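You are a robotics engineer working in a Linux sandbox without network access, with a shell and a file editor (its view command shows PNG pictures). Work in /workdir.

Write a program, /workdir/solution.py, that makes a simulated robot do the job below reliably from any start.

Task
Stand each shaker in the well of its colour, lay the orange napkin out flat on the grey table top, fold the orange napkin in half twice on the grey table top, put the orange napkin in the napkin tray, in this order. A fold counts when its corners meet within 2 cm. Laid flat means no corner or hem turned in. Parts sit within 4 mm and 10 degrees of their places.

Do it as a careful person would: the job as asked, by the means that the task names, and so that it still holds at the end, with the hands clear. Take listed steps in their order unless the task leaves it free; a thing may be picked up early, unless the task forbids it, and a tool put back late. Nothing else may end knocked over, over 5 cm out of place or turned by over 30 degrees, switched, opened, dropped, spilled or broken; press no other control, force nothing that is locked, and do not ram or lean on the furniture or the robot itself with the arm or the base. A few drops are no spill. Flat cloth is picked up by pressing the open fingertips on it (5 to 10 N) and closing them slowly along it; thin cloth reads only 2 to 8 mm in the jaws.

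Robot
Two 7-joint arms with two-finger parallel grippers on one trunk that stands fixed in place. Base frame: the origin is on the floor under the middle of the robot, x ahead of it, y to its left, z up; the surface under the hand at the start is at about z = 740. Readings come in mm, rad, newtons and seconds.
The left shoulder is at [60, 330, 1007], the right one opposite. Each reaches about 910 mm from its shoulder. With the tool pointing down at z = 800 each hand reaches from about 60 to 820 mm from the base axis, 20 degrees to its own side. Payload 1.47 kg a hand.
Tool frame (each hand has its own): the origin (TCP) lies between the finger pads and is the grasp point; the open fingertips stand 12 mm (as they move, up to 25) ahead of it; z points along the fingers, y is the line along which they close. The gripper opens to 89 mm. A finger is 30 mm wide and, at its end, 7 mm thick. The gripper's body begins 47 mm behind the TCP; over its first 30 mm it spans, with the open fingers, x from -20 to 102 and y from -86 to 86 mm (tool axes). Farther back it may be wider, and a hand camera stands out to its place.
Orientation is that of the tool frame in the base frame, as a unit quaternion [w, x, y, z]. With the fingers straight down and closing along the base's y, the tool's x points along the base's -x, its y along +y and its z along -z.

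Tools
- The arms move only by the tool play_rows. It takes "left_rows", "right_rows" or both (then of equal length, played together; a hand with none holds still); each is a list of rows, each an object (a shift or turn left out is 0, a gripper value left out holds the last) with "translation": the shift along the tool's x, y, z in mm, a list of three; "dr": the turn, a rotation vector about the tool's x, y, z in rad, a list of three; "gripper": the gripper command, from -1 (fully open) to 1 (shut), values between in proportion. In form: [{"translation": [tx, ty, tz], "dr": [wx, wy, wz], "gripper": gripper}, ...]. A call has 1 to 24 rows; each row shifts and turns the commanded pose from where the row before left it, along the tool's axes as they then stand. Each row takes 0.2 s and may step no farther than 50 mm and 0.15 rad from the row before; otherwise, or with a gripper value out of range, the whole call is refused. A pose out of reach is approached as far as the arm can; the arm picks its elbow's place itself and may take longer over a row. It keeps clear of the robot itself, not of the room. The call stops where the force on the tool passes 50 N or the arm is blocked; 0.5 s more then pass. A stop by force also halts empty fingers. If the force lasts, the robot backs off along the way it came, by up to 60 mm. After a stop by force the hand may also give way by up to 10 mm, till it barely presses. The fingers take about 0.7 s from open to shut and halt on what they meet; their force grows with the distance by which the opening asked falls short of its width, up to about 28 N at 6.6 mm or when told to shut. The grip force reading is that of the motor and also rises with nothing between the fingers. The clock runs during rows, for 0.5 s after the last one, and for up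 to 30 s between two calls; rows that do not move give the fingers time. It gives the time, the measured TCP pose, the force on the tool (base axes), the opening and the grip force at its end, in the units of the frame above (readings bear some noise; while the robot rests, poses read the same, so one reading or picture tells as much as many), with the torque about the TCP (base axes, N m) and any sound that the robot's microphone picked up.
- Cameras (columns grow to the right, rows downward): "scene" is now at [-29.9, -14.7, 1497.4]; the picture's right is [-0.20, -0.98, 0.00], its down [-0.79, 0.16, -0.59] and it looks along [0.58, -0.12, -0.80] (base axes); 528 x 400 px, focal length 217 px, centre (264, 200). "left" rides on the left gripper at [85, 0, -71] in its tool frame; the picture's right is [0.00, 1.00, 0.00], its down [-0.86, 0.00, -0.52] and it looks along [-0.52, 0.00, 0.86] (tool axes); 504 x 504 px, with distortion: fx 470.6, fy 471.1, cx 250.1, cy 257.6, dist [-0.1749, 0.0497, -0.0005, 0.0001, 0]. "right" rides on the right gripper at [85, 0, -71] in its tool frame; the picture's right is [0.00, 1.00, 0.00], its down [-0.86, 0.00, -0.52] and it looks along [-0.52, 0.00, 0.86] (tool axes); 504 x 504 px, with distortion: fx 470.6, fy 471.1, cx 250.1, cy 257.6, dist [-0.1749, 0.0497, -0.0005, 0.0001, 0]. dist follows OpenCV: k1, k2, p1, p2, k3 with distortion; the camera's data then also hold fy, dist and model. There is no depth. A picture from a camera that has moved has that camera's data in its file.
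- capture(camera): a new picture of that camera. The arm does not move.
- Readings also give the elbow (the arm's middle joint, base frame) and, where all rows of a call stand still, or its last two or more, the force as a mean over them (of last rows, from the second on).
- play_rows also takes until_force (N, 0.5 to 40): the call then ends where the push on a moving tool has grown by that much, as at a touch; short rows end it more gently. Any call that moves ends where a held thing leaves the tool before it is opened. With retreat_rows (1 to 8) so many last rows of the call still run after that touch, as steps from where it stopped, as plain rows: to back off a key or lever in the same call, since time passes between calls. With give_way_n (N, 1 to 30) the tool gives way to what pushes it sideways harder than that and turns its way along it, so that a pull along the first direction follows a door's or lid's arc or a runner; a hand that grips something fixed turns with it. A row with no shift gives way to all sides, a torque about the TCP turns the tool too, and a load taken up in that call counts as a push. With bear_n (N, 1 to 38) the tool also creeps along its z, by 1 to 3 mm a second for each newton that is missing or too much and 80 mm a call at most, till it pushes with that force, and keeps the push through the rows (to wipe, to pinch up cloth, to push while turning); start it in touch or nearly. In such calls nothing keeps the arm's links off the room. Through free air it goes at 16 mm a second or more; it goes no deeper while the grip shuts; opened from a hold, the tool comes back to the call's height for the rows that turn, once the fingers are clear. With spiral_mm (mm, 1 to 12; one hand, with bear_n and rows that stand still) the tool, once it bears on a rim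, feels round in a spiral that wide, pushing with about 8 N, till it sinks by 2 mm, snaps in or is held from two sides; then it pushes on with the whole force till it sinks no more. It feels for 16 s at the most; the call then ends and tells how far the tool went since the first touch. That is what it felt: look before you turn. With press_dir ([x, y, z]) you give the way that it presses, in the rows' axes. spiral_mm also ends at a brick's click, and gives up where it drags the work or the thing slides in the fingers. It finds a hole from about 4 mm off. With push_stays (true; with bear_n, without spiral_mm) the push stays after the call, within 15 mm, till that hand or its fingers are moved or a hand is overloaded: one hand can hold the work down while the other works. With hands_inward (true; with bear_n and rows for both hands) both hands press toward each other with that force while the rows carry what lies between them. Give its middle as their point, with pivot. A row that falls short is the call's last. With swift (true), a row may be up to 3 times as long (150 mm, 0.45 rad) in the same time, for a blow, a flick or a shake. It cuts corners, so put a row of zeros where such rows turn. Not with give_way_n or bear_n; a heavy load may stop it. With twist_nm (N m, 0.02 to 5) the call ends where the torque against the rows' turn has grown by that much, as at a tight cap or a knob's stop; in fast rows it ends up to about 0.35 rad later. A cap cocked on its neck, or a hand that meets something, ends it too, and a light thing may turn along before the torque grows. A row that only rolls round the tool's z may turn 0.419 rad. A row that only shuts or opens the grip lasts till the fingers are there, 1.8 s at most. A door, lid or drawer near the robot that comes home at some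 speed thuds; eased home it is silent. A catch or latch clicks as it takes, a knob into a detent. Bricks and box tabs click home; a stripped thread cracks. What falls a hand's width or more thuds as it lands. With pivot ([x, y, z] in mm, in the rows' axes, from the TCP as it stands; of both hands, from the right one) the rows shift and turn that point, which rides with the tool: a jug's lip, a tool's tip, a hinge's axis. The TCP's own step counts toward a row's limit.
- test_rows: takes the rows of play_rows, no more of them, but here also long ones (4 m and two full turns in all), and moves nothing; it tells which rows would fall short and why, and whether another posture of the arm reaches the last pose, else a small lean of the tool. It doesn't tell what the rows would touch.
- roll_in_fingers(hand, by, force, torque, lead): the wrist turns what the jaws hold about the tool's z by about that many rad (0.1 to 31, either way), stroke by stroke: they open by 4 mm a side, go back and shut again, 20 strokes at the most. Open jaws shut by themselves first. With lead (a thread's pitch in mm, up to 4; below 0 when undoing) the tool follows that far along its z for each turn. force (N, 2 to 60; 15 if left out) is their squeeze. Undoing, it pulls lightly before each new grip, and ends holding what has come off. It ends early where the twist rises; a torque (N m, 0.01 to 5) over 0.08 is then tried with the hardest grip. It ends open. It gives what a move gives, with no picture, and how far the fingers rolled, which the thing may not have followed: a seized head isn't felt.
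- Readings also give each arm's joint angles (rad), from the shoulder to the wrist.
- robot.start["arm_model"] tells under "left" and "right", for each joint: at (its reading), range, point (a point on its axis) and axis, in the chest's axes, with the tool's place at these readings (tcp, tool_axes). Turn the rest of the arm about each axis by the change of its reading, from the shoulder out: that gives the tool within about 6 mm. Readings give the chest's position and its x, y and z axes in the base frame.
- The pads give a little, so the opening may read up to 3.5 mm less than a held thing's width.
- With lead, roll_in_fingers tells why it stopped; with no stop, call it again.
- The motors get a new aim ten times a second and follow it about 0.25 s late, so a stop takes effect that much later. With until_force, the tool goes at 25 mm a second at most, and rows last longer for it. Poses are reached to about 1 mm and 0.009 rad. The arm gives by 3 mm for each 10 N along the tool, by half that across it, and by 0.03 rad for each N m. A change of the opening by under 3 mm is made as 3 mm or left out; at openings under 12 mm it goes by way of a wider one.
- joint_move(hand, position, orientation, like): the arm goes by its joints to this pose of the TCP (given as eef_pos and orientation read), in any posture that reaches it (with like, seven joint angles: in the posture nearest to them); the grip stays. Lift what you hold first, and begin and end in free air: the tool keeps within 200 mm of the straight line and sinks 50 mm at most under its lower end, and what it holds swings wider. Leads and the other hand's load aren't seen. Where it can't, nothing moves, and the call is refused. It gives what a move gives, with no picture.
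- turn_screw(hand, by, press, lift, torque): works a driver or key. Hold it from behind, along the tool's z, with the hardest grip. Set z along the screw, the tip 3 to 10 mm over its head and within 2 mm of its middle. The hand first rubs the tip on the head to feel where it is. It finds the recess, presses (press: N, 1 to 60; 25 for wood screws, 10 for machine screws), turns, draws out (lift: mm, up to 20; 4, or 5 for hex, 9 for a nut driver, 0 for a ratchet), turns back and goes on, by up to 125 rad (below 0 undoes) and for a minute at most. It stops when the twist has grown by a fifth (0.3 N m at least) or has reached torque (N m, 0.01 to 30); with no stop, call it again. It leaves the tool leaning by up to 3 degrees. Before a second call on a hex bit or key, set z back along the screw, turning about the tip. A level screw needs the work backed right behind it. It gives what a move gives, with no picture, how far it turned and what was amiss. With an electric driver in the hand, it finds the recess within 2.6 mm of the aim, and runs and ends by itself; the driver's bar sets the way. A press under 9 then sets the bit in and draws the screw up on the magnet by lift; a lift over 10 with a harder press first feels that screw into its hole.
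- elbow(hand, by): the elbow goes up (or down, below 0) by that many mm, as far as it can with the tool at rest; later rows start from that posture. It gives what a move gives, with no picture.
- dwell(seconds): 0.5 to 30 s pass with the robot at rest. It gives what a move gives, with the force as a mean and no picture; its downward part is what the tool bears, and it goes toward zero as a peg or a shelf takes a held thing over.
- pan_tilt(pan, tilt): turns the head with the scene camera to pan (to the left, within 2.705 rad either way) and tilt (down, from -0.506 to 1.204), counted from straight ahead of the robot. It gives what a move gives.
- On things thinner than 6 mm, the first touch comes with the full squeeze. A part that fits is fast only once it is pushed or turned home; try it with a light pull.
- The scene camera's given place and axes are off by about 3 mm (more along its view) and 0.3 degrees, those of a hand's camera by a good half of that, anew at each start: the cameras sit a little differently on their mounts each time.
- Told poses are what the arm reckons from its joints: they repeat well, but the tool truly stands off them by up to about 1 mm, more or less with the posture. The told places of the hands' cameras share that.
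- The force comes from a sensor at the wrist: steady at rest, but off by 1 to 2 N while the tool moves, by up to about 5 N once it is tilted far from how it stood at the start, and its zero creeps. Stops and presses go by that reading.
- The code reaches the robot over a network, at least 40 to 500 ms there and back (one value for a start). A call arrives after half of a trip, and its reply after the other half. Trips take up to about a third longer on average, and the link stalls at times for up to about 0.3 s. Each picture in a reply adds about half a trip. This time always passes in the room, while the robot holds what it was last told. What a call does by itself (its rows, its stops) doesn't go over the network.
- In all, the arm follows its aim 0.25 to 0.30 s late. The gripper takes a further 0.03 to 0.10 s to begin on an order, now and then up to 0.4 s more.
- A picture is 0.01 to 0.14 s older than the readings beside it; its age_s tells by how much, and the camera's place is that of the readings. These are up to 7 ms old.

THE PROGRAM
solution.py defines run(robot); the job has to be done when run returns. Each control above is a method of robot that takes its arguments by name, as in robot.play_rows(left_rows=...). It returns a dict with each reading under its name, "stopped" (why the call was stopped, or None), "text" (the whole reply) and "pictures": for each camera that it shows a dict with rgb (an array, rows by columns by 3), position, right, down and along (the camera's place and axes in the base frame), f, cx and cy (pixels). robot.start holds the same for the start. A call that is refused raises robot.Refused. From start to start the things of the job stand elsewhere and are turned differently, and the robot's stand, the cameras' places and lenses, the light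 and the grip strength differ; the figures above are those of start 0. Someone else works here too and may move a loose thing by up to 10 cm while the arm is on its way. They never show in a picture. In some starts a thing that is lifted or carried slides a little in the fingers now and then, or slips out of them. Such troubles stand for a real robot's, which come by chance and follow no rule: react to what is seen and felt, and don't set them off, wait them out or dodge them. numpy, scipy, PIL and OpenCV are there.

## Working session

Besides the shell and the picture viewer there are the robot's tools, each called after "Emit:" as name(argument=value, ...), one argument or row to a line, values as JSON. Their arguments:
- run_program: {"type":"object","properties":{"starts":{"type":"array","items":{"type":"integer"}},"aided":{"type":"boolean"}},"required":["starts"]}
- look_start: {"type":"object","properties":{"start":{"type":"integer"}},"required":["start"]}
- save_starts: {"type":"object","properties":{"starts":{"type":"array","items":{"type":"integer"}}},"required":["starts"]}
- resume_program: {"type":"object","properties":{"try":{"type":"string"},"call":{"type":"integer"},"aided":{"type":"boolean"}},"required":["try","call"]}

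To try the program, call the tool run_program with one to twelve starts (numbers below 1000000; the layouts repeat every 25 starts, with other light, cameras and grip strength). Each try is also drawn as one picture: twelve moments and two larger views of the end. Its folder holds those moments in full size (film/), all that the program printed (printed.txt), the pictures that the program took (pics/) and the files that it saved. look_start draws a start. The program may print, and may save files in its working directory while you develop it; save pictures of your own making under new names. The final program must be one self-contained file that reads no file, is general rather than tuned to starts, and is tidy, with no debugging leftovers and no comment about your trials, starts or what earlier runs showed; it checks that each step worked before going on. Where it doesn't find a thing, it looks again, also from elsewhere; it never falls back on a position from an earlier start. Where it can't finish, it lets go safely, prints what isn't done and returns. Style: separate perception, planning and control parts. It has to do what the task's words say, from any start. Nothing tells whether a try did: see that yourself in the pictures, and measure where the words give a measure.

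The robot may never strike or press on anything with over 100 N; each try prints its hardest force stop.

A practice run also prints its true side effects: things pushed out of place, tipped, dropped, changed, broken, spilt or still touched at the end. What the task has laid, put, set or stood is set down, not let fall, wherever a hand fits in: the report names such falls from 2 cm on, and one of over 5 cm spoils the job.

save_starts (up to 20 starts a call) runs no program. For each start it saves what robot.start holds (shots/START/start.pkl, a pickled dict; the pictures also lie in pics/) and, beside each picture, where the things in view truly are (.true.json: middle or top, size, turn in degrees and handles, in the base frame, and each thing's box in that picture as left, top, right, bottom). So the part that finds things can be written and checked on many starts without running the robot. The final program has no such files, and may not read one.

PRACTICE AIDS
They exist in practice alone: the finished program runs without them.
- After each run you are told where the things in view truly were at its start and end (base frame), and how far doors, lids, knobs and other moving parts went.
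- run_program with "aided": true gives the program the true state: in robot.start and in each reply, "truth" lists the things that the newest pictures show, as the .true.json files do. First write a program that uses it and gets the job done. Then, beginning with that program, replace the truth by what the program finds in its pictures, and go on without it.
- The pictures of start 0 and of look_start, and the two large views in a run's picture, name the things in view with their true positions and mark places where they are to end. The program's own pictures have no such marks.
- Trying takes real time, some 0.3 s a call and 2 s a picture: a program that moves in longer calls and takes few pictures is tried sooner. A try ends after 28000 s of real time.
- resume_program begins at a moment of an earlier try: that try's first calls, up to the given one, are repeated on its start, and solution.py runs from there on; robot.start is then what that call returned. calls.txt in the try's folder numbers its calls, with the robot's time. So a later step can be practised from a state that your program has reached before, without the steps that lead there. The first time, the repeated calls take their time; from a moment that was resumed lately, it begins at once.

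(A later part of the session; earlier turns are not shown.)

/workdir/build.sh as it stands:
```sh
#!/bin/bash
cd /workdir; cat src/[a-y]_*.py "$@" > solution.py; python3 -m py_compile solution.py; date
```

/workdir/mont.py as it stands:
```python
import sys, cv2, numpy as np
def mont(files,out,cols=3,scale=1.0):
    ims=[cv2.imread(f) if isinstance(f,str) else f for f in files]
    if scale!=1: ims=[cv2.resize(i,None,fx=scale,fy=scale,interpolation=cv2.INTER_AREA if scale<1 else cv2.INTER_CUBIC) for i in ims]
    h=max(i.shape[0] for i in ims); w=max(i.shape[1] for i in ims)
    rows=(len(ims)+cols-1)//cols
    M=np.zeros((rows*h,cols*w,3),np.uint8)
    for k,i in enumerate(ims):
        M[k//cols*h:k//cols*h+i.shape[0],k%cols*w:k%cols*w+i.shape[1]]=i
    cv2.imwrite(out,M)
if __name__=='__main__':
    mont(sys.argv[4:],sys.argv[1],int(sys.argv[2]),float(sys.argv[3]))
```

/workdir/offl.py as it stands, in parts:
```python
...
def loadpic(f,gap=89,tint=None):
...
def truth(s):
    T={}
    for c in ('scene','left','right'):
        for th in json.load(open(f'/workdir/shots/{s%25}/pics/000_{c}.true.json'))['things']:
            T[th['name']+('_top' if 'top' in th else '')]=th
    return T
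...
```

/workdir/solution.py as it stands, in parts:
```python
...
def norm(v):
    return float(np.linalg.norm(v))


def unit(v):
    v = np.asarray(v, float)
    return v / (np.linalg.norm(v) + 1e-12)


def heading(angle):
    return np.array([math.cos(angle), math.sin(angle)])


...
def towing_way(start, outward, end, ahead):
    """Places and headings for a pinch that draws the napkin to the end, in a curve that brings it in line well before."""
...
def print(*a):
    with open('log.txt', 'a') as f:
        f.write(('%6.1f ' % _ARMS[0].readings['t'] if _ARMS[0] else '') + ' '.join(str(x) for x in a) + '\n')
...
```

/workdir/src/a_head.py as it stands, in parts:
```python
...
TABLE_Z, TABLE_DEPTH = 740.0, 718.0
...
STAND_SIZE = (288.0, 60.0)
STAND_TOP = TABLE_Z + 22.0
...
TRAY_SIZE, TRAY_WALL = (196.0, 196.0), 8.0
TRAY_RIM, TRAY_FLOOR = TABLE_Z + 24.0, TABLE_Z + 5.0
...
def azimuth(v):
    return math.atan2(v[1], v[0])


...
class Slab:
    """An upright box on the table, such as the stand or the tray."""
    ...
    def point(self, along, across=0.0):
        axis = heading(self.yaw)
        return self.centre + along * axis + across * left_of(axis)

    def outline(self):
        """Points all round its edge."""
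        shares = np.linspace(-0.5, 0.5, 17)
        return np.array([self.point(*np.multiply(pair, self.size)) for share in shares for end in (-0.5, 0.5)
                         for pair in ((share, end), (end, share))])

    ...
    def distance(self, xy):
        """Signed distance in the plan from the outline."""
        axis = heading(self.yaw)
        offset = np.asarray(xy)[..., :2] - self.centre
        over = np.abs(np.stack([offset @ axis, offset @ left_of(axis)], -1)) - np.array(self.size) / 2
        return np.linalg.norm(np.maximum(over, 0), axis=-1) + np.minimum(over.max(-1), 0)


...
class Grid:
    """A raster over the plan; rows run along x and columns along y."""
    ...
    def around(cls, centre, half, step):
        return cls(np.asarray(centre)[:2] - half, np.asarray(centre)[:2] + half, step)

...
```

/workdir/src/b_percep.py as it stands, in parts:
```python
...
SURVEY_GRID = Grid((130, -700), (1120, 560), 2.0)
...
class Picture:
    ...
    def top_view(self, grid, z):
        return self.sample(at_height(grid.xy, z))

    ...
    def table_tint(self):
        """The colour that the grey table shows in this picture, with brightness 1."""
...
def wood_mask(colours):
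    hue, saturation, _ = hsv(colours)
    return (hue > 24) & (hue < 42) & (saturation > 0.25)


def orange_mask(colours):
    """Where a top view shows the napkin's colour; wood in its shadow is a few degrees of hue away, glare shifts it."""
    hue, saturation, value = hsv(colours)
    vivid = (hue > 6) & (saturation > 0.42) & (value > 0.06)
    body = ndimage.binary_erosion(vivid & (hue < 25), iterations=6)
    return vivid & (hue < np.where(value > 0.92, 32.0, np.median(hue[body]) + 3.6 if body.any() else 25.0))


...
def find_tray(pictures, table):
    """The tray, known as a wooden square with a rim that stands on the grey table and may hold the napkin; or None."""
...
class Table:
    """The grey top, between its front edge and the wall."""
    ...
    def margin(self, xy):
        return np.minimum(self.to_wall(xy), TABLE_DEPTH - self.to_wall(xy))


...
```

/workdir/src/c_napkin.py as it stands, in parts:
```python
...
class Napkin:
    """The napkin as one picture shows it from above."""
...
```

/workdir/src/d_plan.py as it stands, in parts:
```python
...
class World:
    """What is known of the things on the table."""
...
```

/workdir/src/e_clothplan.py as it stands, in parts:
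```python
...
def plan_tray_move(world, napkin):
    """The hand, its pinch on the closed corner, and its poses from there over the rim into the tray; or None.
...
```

```bash
cd /workdir && for d in runs/064_*; do echo $d; grep -A12 "> put_in_tray" $d/log.txt | grep -E "put_in|rub|carry|TRUTH|find_tray" | sed 's/array//g; s/, */,/g; s/  */ /g; s/ sides.*//' | cut -c1-190 | head -9; grep -B6 "> put_in_tray" $d/log.txt | grep -E "TRUTH|find_tray" | head -2 | sed 's/array//g; s/, */,/g; s/  */ /g; s/ sides.*//' | cut -c1-190; done
```

```text
runs/064_start0
 456.7 > put_in_tray call 241 []
 467.2 rub ('r',(33.0,0.0),([445.9,-54.9,766.9]),2.0,([-0.4,-2.4,9.7]))
 469.8 carry ('r',([-2.1,-0.1,-3.3]),2.0)
 469.8 TRUTH carried [[336,5,746],[338,7,749],[328,-7,761],[336,2,744]] 0.26 761.0
 476.7 carry ('r',([0.6,0.8,1. ]),2.0)
 476.7 TRUTH carried [[535,-290,751],[536,-289,753],[534,-300,762],[537,-291,750]] 0.25 762.0
 482.6 = find_tray Slab(centre=([ 589.,-368.]),yaw=0.0,size=(196.0,196.0),top=764.0)
 484.3 TRUTH [[535,-290,751],[536,-289,753],[534,-300,762],[536,-291,750]] 0.26 762.0
 494.1 = find_tray Slab(centre=([ 589.,-367.]),yaw=0.0,size=(196.0,196.0),top=764.0)
 453.4 = find_tray Slab(centre=([ 589.,-369.]),yaw=0.0,size=(196.0,196.0),top=764.0)
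 456.7 TRUTH [[329,60,745],[331,65,748],[329,47,762],[331,57,743]] 0.27 762.0
runs/064_start12
runs/064_start13
 409.4 > put_in_tray call 221 []
 419.4 rub ('r',(33.0,0.0),([447. ,-53.2,766.9]),2.0,([ 0.4,-1.4,8.7]))
 421.9 carry ('r',([-2.2,-0.6,-4.4]),2.0)
 421.9 TRUTH carried [[352,10,742],[354,10,751],[352,0,758],[349,4,741]] 0.26 770.0
 429.6 carry ('r',([0.5,2.7,0.1]),2.0)
 429.6 TRUTH carried [[532,-289,747],[533,-288,748],[533,-297,758],[532,-291,746]] 0.26 760.0
 435.1 = find_tray Slab(centre=([ 589.,-367.]),yaw=0.0,size=(196.0,196.0),top=764.0)
 436.7 TRUTH [[532,-288,747],[533,-288,747],[533,-296,757],[532,-291,746]] 0.27 759.0
 444.3 = find_tray Slab(centre=([ 589.,-367.]),yaw=0.0,size=(196.0,196.0),top=764.0)
 405.5 = find_tray Slab(centre=([ 589.,-367.]),yaw=0.0,size=(196.0,196.0),top=764.0)
 409.4 TRUTH [[328,63,742],[330,66,750],[335,61,757],[330,57,741]] 0.26 760.0
runs/064_start14
 390.9 > put_in_tray call 212 []
 400.2 rub ('r',(33.0,0.0),([448.8,-66.8,766.8]),1.9,([ 0.1,-0.9,8.6]))
 402.7 carry ('r',([-0.4,-0.6,-3. ]),1.9)
 402.7 TRUTH carried [[357,3,747],[362,4,748],[356,-7,748],[358,1,746]] 0.26 764.0
 409.2 carry ('r',([-0.6,-0. ,0.9]),1.9)
 409.2 TRUTH carried [[534,-294,750],[536,-292,751],[537,-303,751],[535,-294,749]] 0.25 763.0
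 414.5 = find_tray Slab(centre=([ 590.,-371.]),yaw=0.0,size=(196.0,196.0),top=764.0)
 415.9 TRUTH [[534,-294,750],[536,-292,751],[536,-303,751],[535,-294,749]] 0.26 761.0
 423.2 = find_tray Slab(centre=([ 589.,-371.]),yaw=0.0,size=(196.0,196.0),top=764.0)
 387.7 = find_tray Slab(centre=([ 590.,-371.]),yaw=0.0,size=(196.0,196.0),top=764.0)
 390.9 TRUTH [[329,51,745],[331,56,746],[334,49,749],[331,50,744]] 0.27 758.0
runs/064_start17
 512.1 > put_in_tray call 245 []
 523.0 rub ('r',(33.0,0.0),([441.8,-49.8,767.1]),2.2,([ 0.8,-1.7,8.6]))
 524.9 carry ('r',([-2.2,-0.4,-3.9]),2.2)
 524.9 TRUTH carried [[344,57,747],[342,62,751],[338,51,763],[344,58,741]] 0.25 763.0
 532.7 carry ('r',([ 0.8,0.7,-0.4]),2.2)
 532.7 TRUTH carried [[594,-262,751],[591,-260,756],[589,-271,767],[593,-260,746]] 0.25 767.0
 538.9 = find_tray Slab(centre=([ 639.6,-341.8]),yaw=-0.04758309867060895,size=(196.0,196.0),top=764.0)
 540.7 TRUTH [[594,-262,751],[591,-259,754],[588,-270,766],[593,-260,746]] 0.26 766.0
 550.5 = find_tray Slab(centre=([ 638. ,-341.7]),yaw=-0.04758309867060895,size=(196.0,196.0),top=764.0)
 508.7 = find_tray Slab(centre=([ 639.8,-341.8]),yaw=-0.045423141868500494,size=(196.0,196.0),top=764.0)
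 512.1 TRUTH [[327,63,746],[323,67,751],[326,57,765],[326,63,741]] 0.27 765.0
runs/064_start22
 381.2 > put_in_tray call 200 []
 390.5 rub ('r',(33.0,0.0),([ 492.9,-102.2,767.3]),2.4,([-0.6,-1.2,9.6]))
 392.6 carry ('r',([-2.2,-0.9,-4.1]),1.9)
 392.6 TRUTH carried [[419,-3,745],[427,-4,745],[418,-18,761],[415,-6,744]] 0.26 761.0
 399.8 carry ('r',([-0.4,0.2,0.6]),1.9)
 399.8 TRUTH carried [[645,-334,751],[653,-332,751],[650,-345,763],[643,-335,750]] 0.25 764.0
 405.4 = find_tray None
 412.9 = find_tray None
 421.0 = find_tray None
 378.0 = find_tray Slab(centre=([ 675.3,-423.9]),yaw=-0.03123981169301082,size=(196.0,196.0),top=764.0)
 381.2 TRUTH [[377,15,744],[382,21,744],[383,6,761],[376,10,743]] 0.26 761.0
runs/064_start24
 355.8 > put_in_tray call 183 []
 365.7 rub ('r',(33.0,0.0),([450.3,-55.1,766.6]),6.0,([ 1.4,-0.7,8.2]))
 367.6 carry ('r',([-4. ,-0.4,-4.6]),5.5)
 367.6 TRUTH carried [[264,-16,742],[269,-10,742],[267,-14,750],[265,-21,741]] 0.24 766.0
 375.0 carry ('r',([-1.7,-1.6,-0.1]),6.0)
 375.0 TRUTH carried [[540,-346,758],[541,-340,759],[540,-344,764],[540,-350,754]] 0.24 776.0
 380.6 = find_tray None
 388.4 = find_tray None
 395.9 = find_tray None
 352.7 = find_tray Slab(centre=([ 630.4,-366.6]),yaw=-0.03224688605922443,size=(196.0,196.0),top=764.0)
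 355.8 TRUTH [[329,57,742],[336,63,742],[333,60,753],[330,51,741]] 0.26 758.0
runs/064_start9
```

```bash
cd /workdir && ./build.sh >/dev/null && cat > t40.py <<'EOF'
from solution import *
import solution as S
def sim(path, out, L, tail=165):
    p=np.array(path[0],float); t=p-L*out; res=[]
    for a,b in zip(path[:-1],path[1:]):
        for q in np.linspace(a,b,max(2,int(norm(np.subtract(a,b))))):
            t=q-L*unit(q-t); res.append((q,q-tail*unit(q-t)))
    return res
start=np.array([486.,-95]); out=heading(-math.pi/4); ahead=heading(-math.pi/4-0.03); end=np.array([723.,-471])
way=[p for p,_ in towing_way(start,out,end,ahead)]
print(np.round(way[:14]))
for L in (80,100,120,140,185,250):
    r=sim(way,out,L)
    print(L,[np.round(min(r[len(r)//3:],key=lambda x:norm(x[0]-h))[1]) for h in ([583,-325],[624,-366],[673,-417],[723,-471])])
print('old 065')
for L in (80,100,120,140,185,250):
    r=sim([np.array([488.,-102]),np.array([429.,-175]),np.array([550.,-295]),np.array([728.,-476])],out,L,165)
    print(L,[np.round(min(r,key=lambda x:norm(x[0]-h))[1]) for h in ([429,-175],[550,-295],[728,-476])])
EOF
python3 t40.py; grep -E "TRUTH at" runs/065*/log.txt | cut -c1-150
```

```text
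[[ 486.  -95.]
 [ 470. -130.]
 [ 453. -160.]
 [ 438. -184.]
 [ 429. -205.]
 [ 424. -224.]
 [ 424. -243.]
 [ 429. -260.]
 [ 441. -276.]
 [ 459. -290.]
 [ 485. -299.]
 [ 518. -300.]
 [ 555. -293.]
 [ 565. -303.]]
80 [array([ 447., -234.]), array([ 498., -260.]), array([ 554., -303.]), array([ 608., -353.])]
100 [array([ 453., -225.]), array([ 500., -257.]), array([ 554., -303.]), array([ 607., -354.])]
120 [array([ 459., -217.]), array([ 503., -254.]), array([ 555., -302.]), array([ 607., -353.])]
140 [array([ 464., -212.]), array([ 506., -251.]), array([ 557., -301.]), array([ 608., -353.])]
185 [array([ 472., -204.]), array([ 511., -246.]), array([ 560., -297.]), array([ 610., -351.])]
250 [array([ 477., -199.]), array([ 516., -242.]), array([ 563., -294.]), array([ 612., -349.])]
old 065
80 [array([451., -11.]), array([ 448., -166.]), array([ 613., -358.])]
100 [array([429., -10.]), array([ 452., -162.]), array([ 614., -357.])]
120 [array([412., -11.]), array([ 455., -160.]), array([ 615., -356.])]
140 [array([399., -13.]), array([ 456., -159.]), array([ 616., -355.])]
185 [array([378., -18.]), array([ 457., -158.]), array([ 618., -353.])]
250 [array([361., -25.]), array([ 456., -159.]), array([ 620., -351.])]
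 413.0    TRUTH at [ 487.7 -102.4  751.2] [[373, 14, 743], [375, 14, 743], [374, 7, 745], [372, 10, 742]] 0.26 757.0 sides [2, 7, 5, 4] diag 7 5
 414.9    TRUTH at [ 428.6 -174.9  755. ] [[401, -10, 743], [403, -11, 744], [399, -17, 744], [398, -13, 742]] 0.26 763.0 sides [2, 7, 5, 4] diag 7 6
 417.9    TRUTH at [ 549.7 -295.4  759.6] [[465, -152, 743], [468, -153, 743], [466, -159, 744], [464, -156, 742]] 0.26 768.0 sides [3, 6, 4, 4] diag 
 419.0    TRUTH at [ 563.3 -309.2  782.8] [[482, -174, 742], [484, -174, 743], [482, -181, 744], [480, -178, 742]] 0.25 791.0 sides [2, 7, 4, 4] diag 
 421.3    TRUTH at [ 652.  -397.4  784.7] [[555, -269, 741], [558, -270, 742], [556, -275, 744], [554, -273, 741]] 0.24 792.0 sides [3, 6, 4, 4] diag 
 423.0    TRUTH at [ 693.4 -441.1  771.6] [[604, -320, 780], [606, -321, 779], [603, -324, 777], [602, -321, 777]] 0.23 780.0 sides [2, 5, 3, 4] diag 
 424.5    TRUTH at [ 723.4 -468.5  755.5] [[621, -334, 748], [623, -335, 749], [621, -341, 749], [619, -335, 747]] 0.26 762.0 sides [2, 6, 7, 2] diag 
 425.4    TRUTH at [ 729.1 -475.5  752.1] [[625, -341, 748], [627, -342, 749], [626, -349, 749], [624, -342, 747]] 0.25 759.0 sides [2, 7, 8, 2] diag 
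```

```bash
cd /workdir && ls runs/068_start22 runs/068_start22/film; cat runs/068_start22/calls.txt | tail -22 | cut -c1-260
```

```text
runs/068_start22:
calls.txt
film
film.png
log.txt
n0382.png
pics
printed.txt
solution.py

runs/068_start22/film:
00_378s.png
01_378s.png
02_378s.png
03_400s.png
04_400s.png
05_400s.png
06_400s.png
07_400s.png
08_400s.png
09_409s.png
10_409s.png
11_409s.png
205 374.4 s play_rows
206 378.0 s play_rows
207 378.1 s capture
208 381.2 s play_rows
209 382.5 s play_rows
210 382.6 s capture
211 385.3 s play_rows
212 385.4 s test_rows
213 385.4 s capture
214 387.0 s play_rows
215 388.6 s play_rows
216 392.2 s play_rows
217 397.6 s play_rows
218 400.0 s play_rows
219 403.9 s play_rows
220 404.0 s capture
221 405.5 s play_rows
222 405.6 s capture
223 407.2 s play_rows
224 407.3 s capture
225 408.9 s play_rows
226 409.0 s capture
```

```bash
cd /workdir && python3 mont.py m0.png 3 0.7 runs/068_start22/pics/213*.png runs/068_start22/film/03_400s.png runs/068_start22/pics/220*.png runs/068_start22/pics/222*.png runs/069_start22/pics/220*.png runs/068_start22/film/09_409s.png
```

```text
[ WARN:0@0.008] global loadsave.cpp:275 findDecoder imread_('runs/068_start22/pics/213*.png'): can't open/read file: check file path/integrity
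[ WARN:0@0.015] global loadsave.cpp:275 findDecoder imread_('runs/068_start22/pics/220*.png'): can't open/read file: check file path/integrity
[ WARN:0@0.015] global loadsave.cpp:275 findDecoder imread_('runs/068_start22/pics/222*.png'): can't open/read file: check file path/integrity
[ WARN:0@0.015] global loadsave.cpp:275 findDecoder imread_('runs/069_start22/pics/220*.png'): can't open/read file: check file path/integrity
Traceback (most recent call last):
  File "/workdir/mont.py", line 12, in <module>
    mont(sys.argv[4:],sys.argv[1],int(sys.argv[2]),float(sys.argv[3]))
    ~~~~^^^^^^^^^^^^^^^^^^^^^^^^^^^^^^^^^^^^^^^^^^^^^^^^^^^^^^^^^^^^^^
  File "/workdir/mont.py", line 4, in mont
    if scale!=1: ims=[cv2.resize(i,None,fx=scale,fy=scale,interpolation=cv2.INTER_AREA if scale<1 else cv2.INTER_CUBIC) for i in ims]
                      ~~~~~~~~~~^^^^^^^^^^^^^^^^^^^^^^^^^^^^^^^^^^^^^^^^^^^^^^^^^^^^^^^^^^^^^^^^^^^^^^^^^^^^^^^^^^^^^^^
cv2.error: OpenCV(4.12.0) /io/opencv/modules/imgproc/src/resize.cpp:4208: error: (-215:Assertion failed) !ssize.empty() in function 'resize'
```

View /workdir/m0.png

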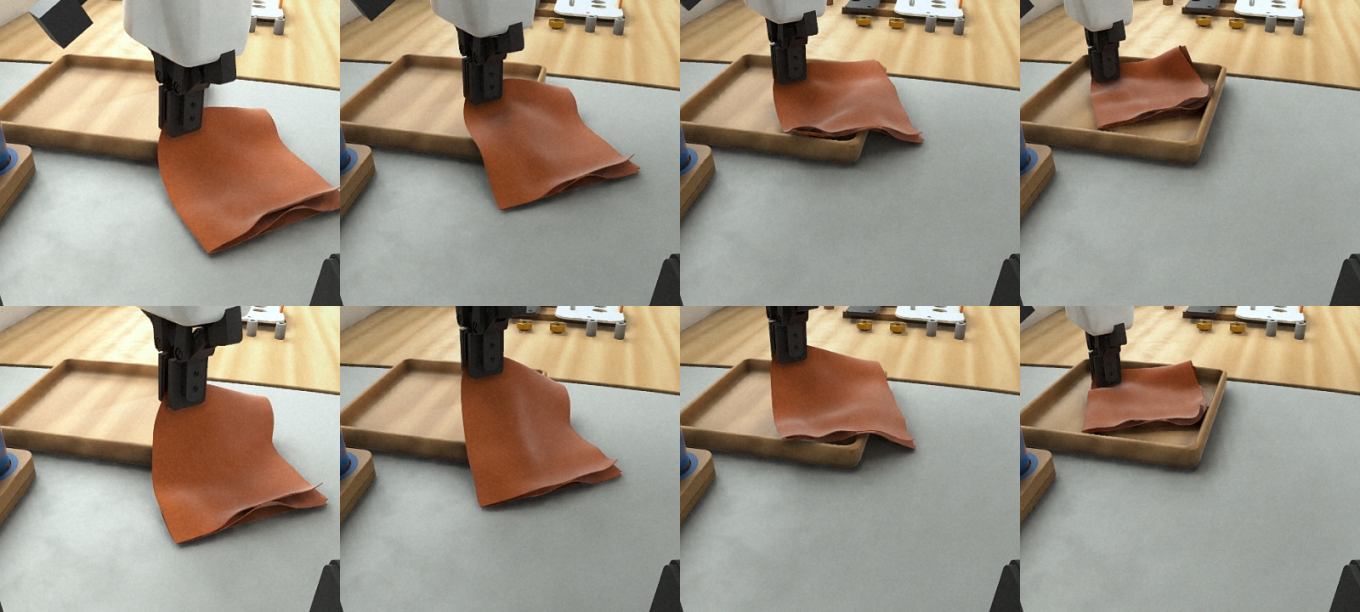

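```bash
cd /workdir && ls runs/068_start22/pics/*.png | tail -7; python3 mont.py m0.png 2 0.8 runs/068_start22/film/02_378s.png runs/068_start22/film/03_400s.png runs/068_start22/film/09_409s.png runs/068_start22/film/11_409s.png
```

```text
runs/068_start22/pics/250_right.png
runs/068_start22/pics/253_right.png
runs/068_start22/pics/261_left.png
runs/068_start22/pics/263_left.png
runs/068_start22/pics/265_left.png
runs/068_start22/pics/267_left.png
```

View /workdir/m0.png

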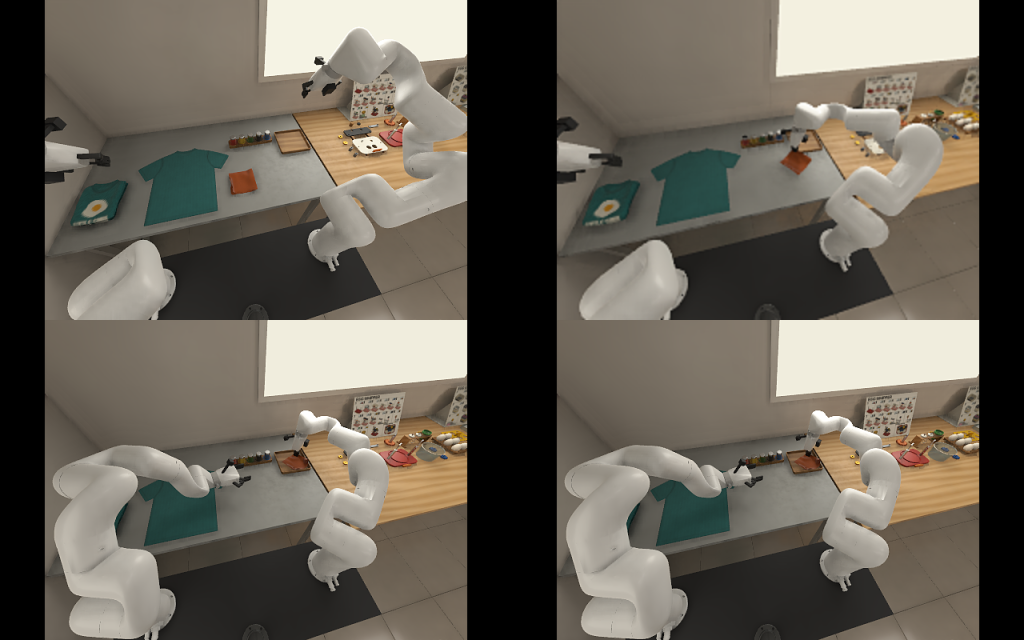

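```bash
cd /workdir && cat > t41.py <<'EOF'
from solution import *
import json
from PIL import Image
def load(p):
    d=json.load(open(p[:-4]+'.json')); return d
d=load('runs/068_start22/pics/250_right.png'); print(d.keys())
def pic(p):
    d=load(p); d['rgb']=np.array(Image.open(p).convert('RGB'))
    return d
import offl
print([n for n in dir(offl) if not n.startswith('_')][-20:])
EOF
cat offl.py | head -30; python3 t41.py 2>&1 | tail -3; diff <(sed -n '/^def towing_way/,/^def plan_draw/p' runs/068_start22/solution.py) <(sed -n '/^def towing_way/,/^def plan_draw/p' solution.py)
```

```text
import json, glob, cv2, numpy as np, os, time
for _f in sorted(glob.glob('/workdir/src/[a-y]_*.py')): exec(compile(open(_f).read(), _f, 'exec'))
np.set_printoptions(suppress=True, precision=1, linewidth=250, legacy='1.25')
def loadpic(f,gap=89,tint=None):
    f=f[:-4] if f.endswith('.png') else f
    d=json.load(open(f+'.json')); d['rgb']=cv2.imread(f+'.png')[...,::-1]
    tool=None
    if 'scene' not in f:
        C=np.array([[0,1,0],[-0.856,0,-0.517],[-0.517,0,0.856]]); A=np.array([d['right'],d['down'],d['along']])
        R=A.T@C; tool=(np.array(d['position'])-R@CAMERA_IN_TOOL,R)
    p=Picture(d,tool,gap)
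    p.rgb/= (p.table_tint() if tint is None else tint).astype(np.float32)
    return p
def truth(s):
    T={}
    for c in ('scene','left','right'):
        for th in json.load(open(f'/workdir/shots/{s%25}/pics/000_{c}.true.json'))['things']:
            T[th['name']+('_top' if 'top' in th else '')]=th
    return T
NAMES=dict(zip(COLOURS,['paprika shaker','garlic shaker','parsley shaker','pepper shaker','sea salt shaker']))
def save(f,im):
    im=np.asarray(im)
    if im.dtype!=np.uint8: im=(np.clip(im,0,1)*255).astype(np.uint8)
    if im.ndim==3: im=im[...,::-1]
    cv2.imwrite(f,im[::-1,::-1])
def draw_napkin(n, label=''):
    im=(np.clip(n.colours,0,1)*255).astype(np.uint8)[::-1,::-1,::-1].copy()
    def px(p):
        c=(np.array(p[:2])-n.grid.low)/n.grid.step
        return int(round((n.grid.shape[1]-1-c[1]))),int(round((n.grid.shape[0]-1-c[0])))
dict_keys(['position', 'right', 'down', 'along', 'f', 'cx', 'cy', 'fy', 'dist', 'model', 'age_s'])
['time', 'tip_length', 'tool_frame', 'touch_up', 'towing_way', 'trail_out', 'tray_diagonal', 'truth', 'turn_matrix', 'turn_vector', 'unit', 'unrolling_stroke', 'view_napkin', 'wavy_corners', 'well_in_reach', 'well_of', 'without_camera_error', 'wood_mask', 'wrap', 'zip_longest']
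```

```bash
cd /workdir && cat > t41.py <<'EOF'
from offl import *
p=loadpic('runs/068_start22/pics/250_right.png',tint=np.ones(3))
world=World()
world.table = Table(heading(0.0), 222.0)
world.tray = Slab(np.array((678., -423)), -0.03, TRAY_SIZE, TRAY_RIM)
world.stand = Slab(np.array([735., -155.]), -1.57, STAND_SIZE, STAND_TOP)
world.work_area = Slab(np.array((442., -132)), 0.0, (273, 273), TABLE_Z)
world.bare = np.minimum(world.table.margin(SURVEY_GRID.xy), world.tray.distance(SURVEY_GRID.xy))
world.napkin, world.creases = world.work_area.point(0, 70), [np.array([1., 0]), np.array([0., -1])]
n=Napkin(p,Grid.around(world.napkin,290,1.0),746.5)
hand,pinch,way=plan_tray_move(world,n)
print(hand,pinch)
for pos,fr in way: print(pos, round(math.degrees(azimuth(fr[:,0]))), fr[:,2]*100)
EOF
python3 t41.py | head -24; python3 - <<'EOF'
import cv2
a=cv2.imread('/workdir/runs/068_start22/pics/261_left.png'); b=cv2.imread('/workdir/runs/068_start22/film/03_400s.png'); print(b.shape)
c=b[170:240,270:340]
cv2.imwrite('/workdir/m0.png',cv2.hconcat([cv2.resize(a,(630,630)),cv2.resize(c,(630,630),interpolation=cv2.INTER_CUBIC)]))
EOF
```

```text
right Stroke(start=array([ 500.5, -113.4]), end=array([ 489. , -101.6]), yaw=0.7697531630160538, gaps=(33.0, 0.0), lean=array([ 0.1, -0.1]))
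[ 489.  -101.6  781.2] 44 [   0.    0. -100.]
[ 473.1 -136.3  781.2] 34 [   0.    0. -100.]
[ 456.6 -165.   781.2] 25 [   0.    0. -100.]
[ 443.  -189.   781.2] 18 [   0.    0. -100.]
[ 433.8 -210.1  781.2] 14 [   0.    0. -100.]
[ 429.3 -229.6  781.2] 11 [   0.    0. -100.]
[ 429.7 -248.2  781.2] 10 [   0.    0. -100.]
[ 435.5 -265.8  781.2] 11 [   0.    0. -100.]
[ 447.2 -281.9  781.2] 13 [   0.    0. -100.]
[ 465.6 -295.3  781.2] 18 [   0.    0. -100.]
[ 491.2 -304.1  781.2] 24 [   0.    0. -100.]
[ 523.7 -305.8  783.4] 33 [   0.    0. -100.]
[ 560.8 -298.6  799.8] 43 [   0.    0. -100.]
[ 570.7 -309.1  807.3] 43 [   0.    0. -100.]
[ 580.6 -319.6  807.7] 43 [   0.    0. -100.]
[ 590.5 -330.1  808. ] 43 [   0.    0. -100.]
[ 600.4 -340.6  808.4] 43 [   0.    0. -100.]
[ 610.2 -351.1  808.7] 43 [   0.    0. -100.]
[ 620.1 -361.5  809. ] 43 [   0.    0. -100.]
[ 630.  -372.   809.4] 43 [   0.    0. -100.]
[ 639.9 -382.5  809.7] 43 [   0.    0. -100.]
[ 649.8 -393.   810.1] 43 [   0.    0. -100.]
[ 659.6 -403.5  808.2] 43 [   0.    0. -100.]
(400, 640, 3)
```

View /workdir/m0.png

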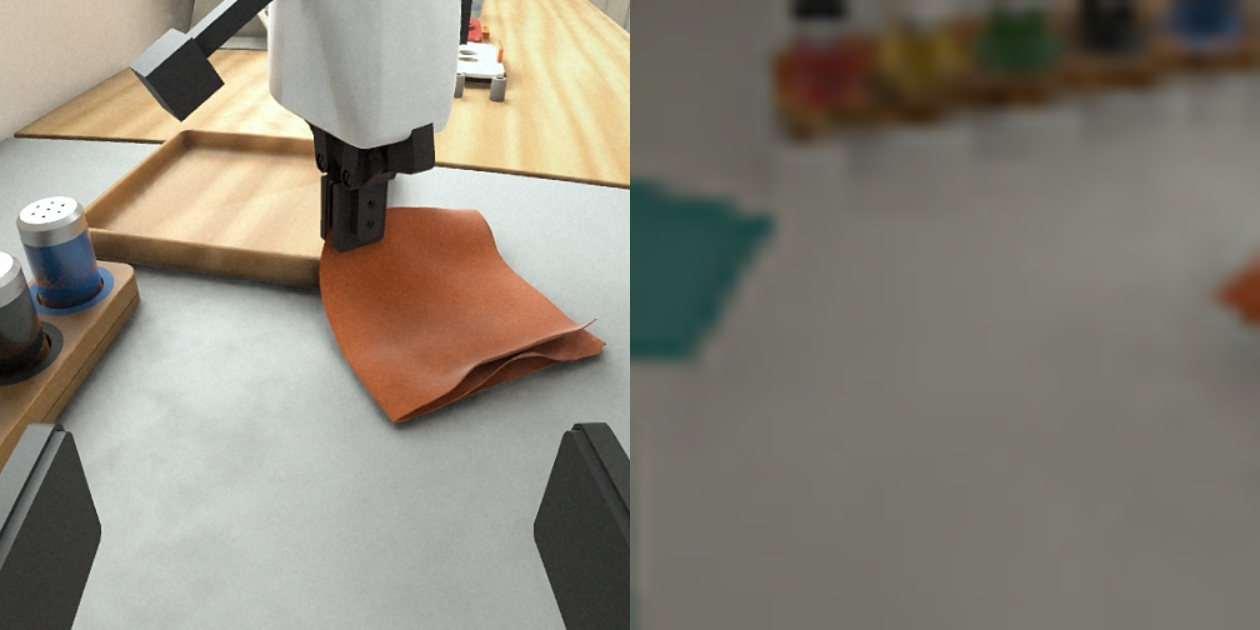

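```bash
cd /workdir && cat > t42.py <<'EOF'
from offl import *
from mont import mont
ims=[]
for s in range(25):
    f=f'shots/{s}/pics/000_scene.png'
    if not os.path.exists(f): continue
    p=loadpic(f); T=truth(s)
    t=T.get('orange napkin') or T.get('orange napkin_top')
    c=np.array(t.get('centre') or t.get('top'))[:2]
    try:
        n=Napkin(p,Grid.around(c,220,2.0),748.0); print(s,c,n.centre,'%.2f'%n.spread, t.get('lies_open'))
        im=(np.clip(n.colours,0,1)*255).astype(np.uint8)[::-1,::-1,::-1].copy()
        for q in n.outline[::3]:
            k=(q-n.grid.low)/2; cv2.circle(im,(int(220-k[1]),int(220-k[0])),0,(255,255,0),-1)
        ims.append(im)
    except Exception as e: print(s,e)
mont(ims,'m0.png',7,0.9)
EOF
python3 t42.py; sed -n '/^def find_tray/,/^# ---- table/p' src/b_percep.py | head -5; ls runs/066_start22/pics/*.png | tail -12; sed -n '/^def survey/,/^def /p' src/g_shakers.py
```

```text
0 [ 325. -372.] [ 350.5 -370.3] 0.40 0.44
1 [ 370. -376.] [ 402.3 -372.9] 0.43 0.47
2 [ 344. -351.] [ 358.7 -341.3] 0.32 0.36
3 [ 359. -329.] [ 368.5 -324. ] 0.35 0.4
4 [ 334. -374.] [ 338.2 -367.6] 0.34 0.37
5 [ 377. -344.] [ 384.4 -336.8] 0.36 0.4
6 [ 372. -375.] [ 391.5 -373.8] 0.41 0.43
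7 [ 341. -363.] [ 356.7 -353.6] 0.33 0.38
8 [ 414. -328.] [ 424.1 -320.8] 0.36 0.39
9 [ 382. -374.] [ 390.  -363.7] 0.34 0.37
10 [ 366. -367.] [ 377.6 -358.9] 0.38 0.42
11 [ 352. -380.] [ 376.3 -376.3] 0.33 0.39
12 [ 350. -409.] [ 380.1 -400.3] 0.31 0.39
13 [ 321. -336.] [ 331.7 -324.5] 0.38 0.41
14 [ 339. -382.] [ 366.8 -377.7] 0.31 0.39
15 [ 352. -369.] [ 362.6 -369.6] 0.33 0.39
16 [ 329. -333.] [ 347.5 -317.5] 0.37 0.41
17 [ 354. -374.] [ 369.9 -366.9] 0.35 0.39
18 [ 463. -144.] [ 475.9 -132.7] 0.37 0.42
19 [ 357. -342.] [ 374.  -339.3] 0.35 0.39
20 [ 366. -341.] [ 378.3 -338.9] 0.39 0.42
21 [ 356. -336.] [ 390.9 -313. ] 0.24 0.37
22 [ 398. -393.] [ 408.5 -385.2] 0.32 0.36
23 [ 458. -216.] [ 462.4 -195.9] 0.35 0.38
24 [ 344. -369.] [ 373.  -356.9] 0.28 0.37
def find_tray(pictures, table):
    """The tray, known as a wooden square with a rim that stands on the grey table and may hold the napkin; or None."""
    grid = SURVEY_GRID
    colours, seen = mosaic(pictures, grid, TRAY_RIM)
    wood = wood_mask(colours)
runs/066_start22/pics/267_right.png
runs/066_start22/pics/277_right.png
runs/066_start22/pics/279_scene.png
runs/066_start22/pics/281_left.png
runs/066_start22/pics/282_right.png
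runs/066_start22/pics/284_left.png
runs/066_start22/pics/285_right.png
runs/066_start22/pics/287_left.png
runs/066_start22/pics/288_right.png
runs/066_start22/pics/290_left.png
runs/066_start22/pics/291_right.png
runs/066_start22/pics/293_right.png
def survey(arms, world):
    """Look over the whole table, from more places if anything is not seen. Returns the names of what is missing."""
    arms.rest()
    slanted, above = arms.look("scene"), []
    for stations in SURVEYS:
        for station in stations:
            arms.travel({hand: camera_pose(place) for hand, place in station.items()}, FULL_GAP)
            above += [arms.look(hand) for hand in station]
        missing = interpret(world, above, slanted)
        if not missing:
            break
    return missing


# ---- shakers -----------------------------------------------------------------------------------------

def grip_rigid(arms, hand, position, frame, width, name):
```

View /workdir/m0.png

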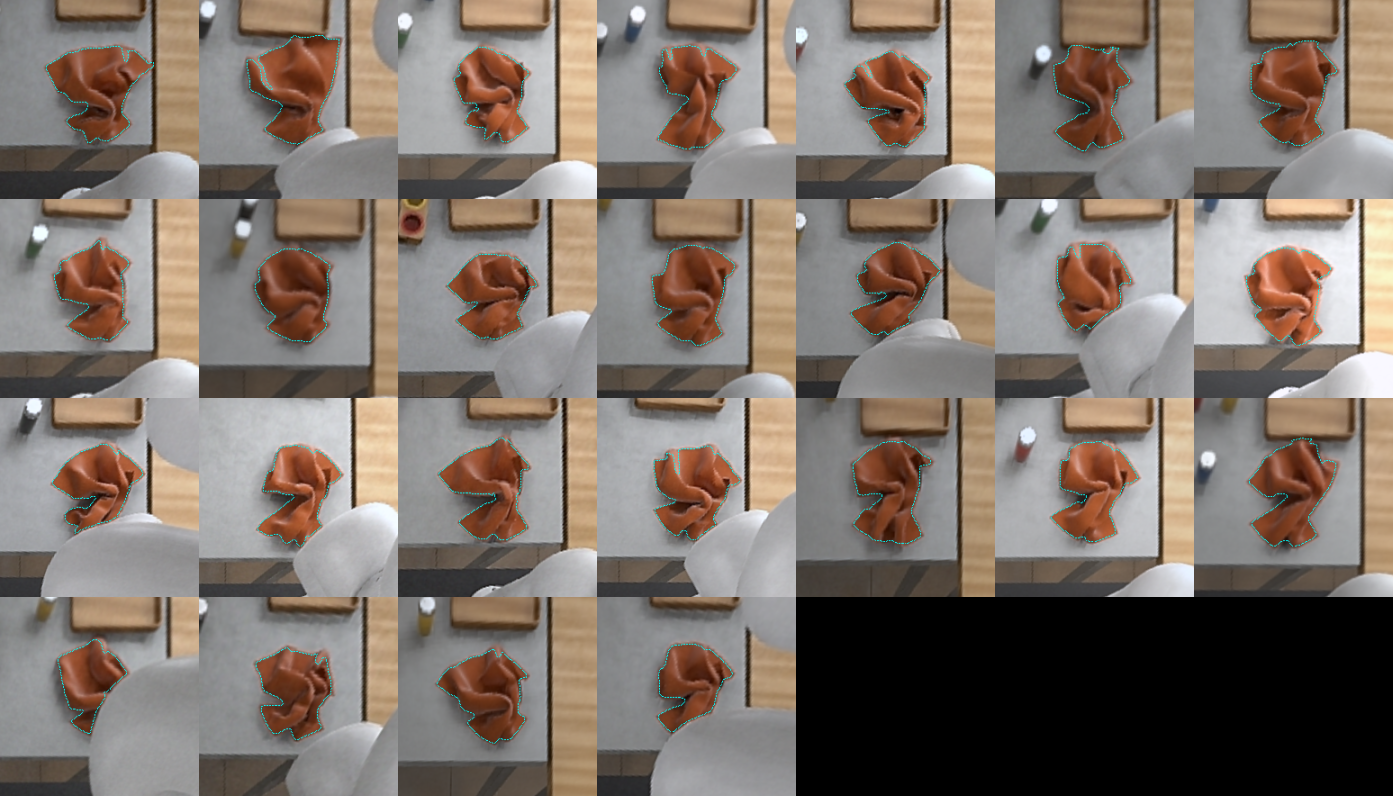

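```bash
cd /workdir && for d in 064_start22 064_start24; do ls runs/$d/pics/*scene.png | tail -1; done; cat > t43.py <<'EOF'
from offl import *
from mont import mont
import sys
ims=[]
def prev_right(d):
    fs=sorted(glob.glob(f'runs/{d}/pics/*.png')); i=max(k for k,f in enumerate(fs) if 'scene' in f); return fs[i-1]
for f,c in [('runs/066_start22/pics/277_right.png',(690,-410)),(prev_right('064_start22'),(679,-423)),(prev_right('064_start24'),(630,-370))]:
    d=f.split('/')[1]
    t=loadpic(sorted(glob.glob(f'runs/{d if d[:3]!="066" else "064_start22"}/pics/*right.png'))[1],tint=np.ones(3)).table_tint()
    for tint in (t,np.ones(3)):
        p=loadpic(f,tint=tint); table=Table(heading(0),270.)
        print(f,tint,find_tray([p],table))
    p=loadpic(f,tint=t)
    g=Grid.around(c,170,2.0); col,seen=p.top_view(g,TRAY_RIM)
    w=wood_mask(col); o=orange_mask(col)
    ims+=[cv2.resize((np.clip(x,0,1)*255).astype(np.uint8)[::-1,::-1,::-1].copy(),None,fx=2,fy=2,interpolation=0) for x in (col,np.dstack([o,w,0*w]).astype(float))]
mont(ims,'m0.png',4,1)
EOF
python3 t43.py
```

```text
runs/064_start22/pics/265_scene.png
runs/064_start24/pics/245_scene.png
runs/066_start22/pics/277_right.png [1. 1. 1.] Slab(centre=array([ 706.6, -442.8]), yaw=-0.1355277352419142, size=(196.0, 196.0), top=764.0)
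runs/066_start22/pics/277_right.png [1. 1. 1.] None
runs/064_start22/pics/262_right.png [1. 1. 1.] Slab(centre=array([ 675.3, -423.5]), yaw=-0.02940329580529255, size=(196.0, 196.0), top=764.0)
runs/064_start22/pics/262_right.png [1. 1. 1.] Slab(centre=array([ 675.5, -423.3]), yaw=-0.030293723715760557, size=(196.0, 196.0), top=764.0)
runs/064_start24/pics/243_right.png [1. 1. 1.] Slab(centre=array([ 630. , -366.5]), yaw=-0.03446902767278637, size=(196.0, 196.0), top=764.0)
runs/064_start24/pics/243_right.png [1. 1. 1.] Slab(centre=array([ 630. , -366.6]), yaw=-0.030293723715760557, size=(196.0, 196.0), top=764.0)
```

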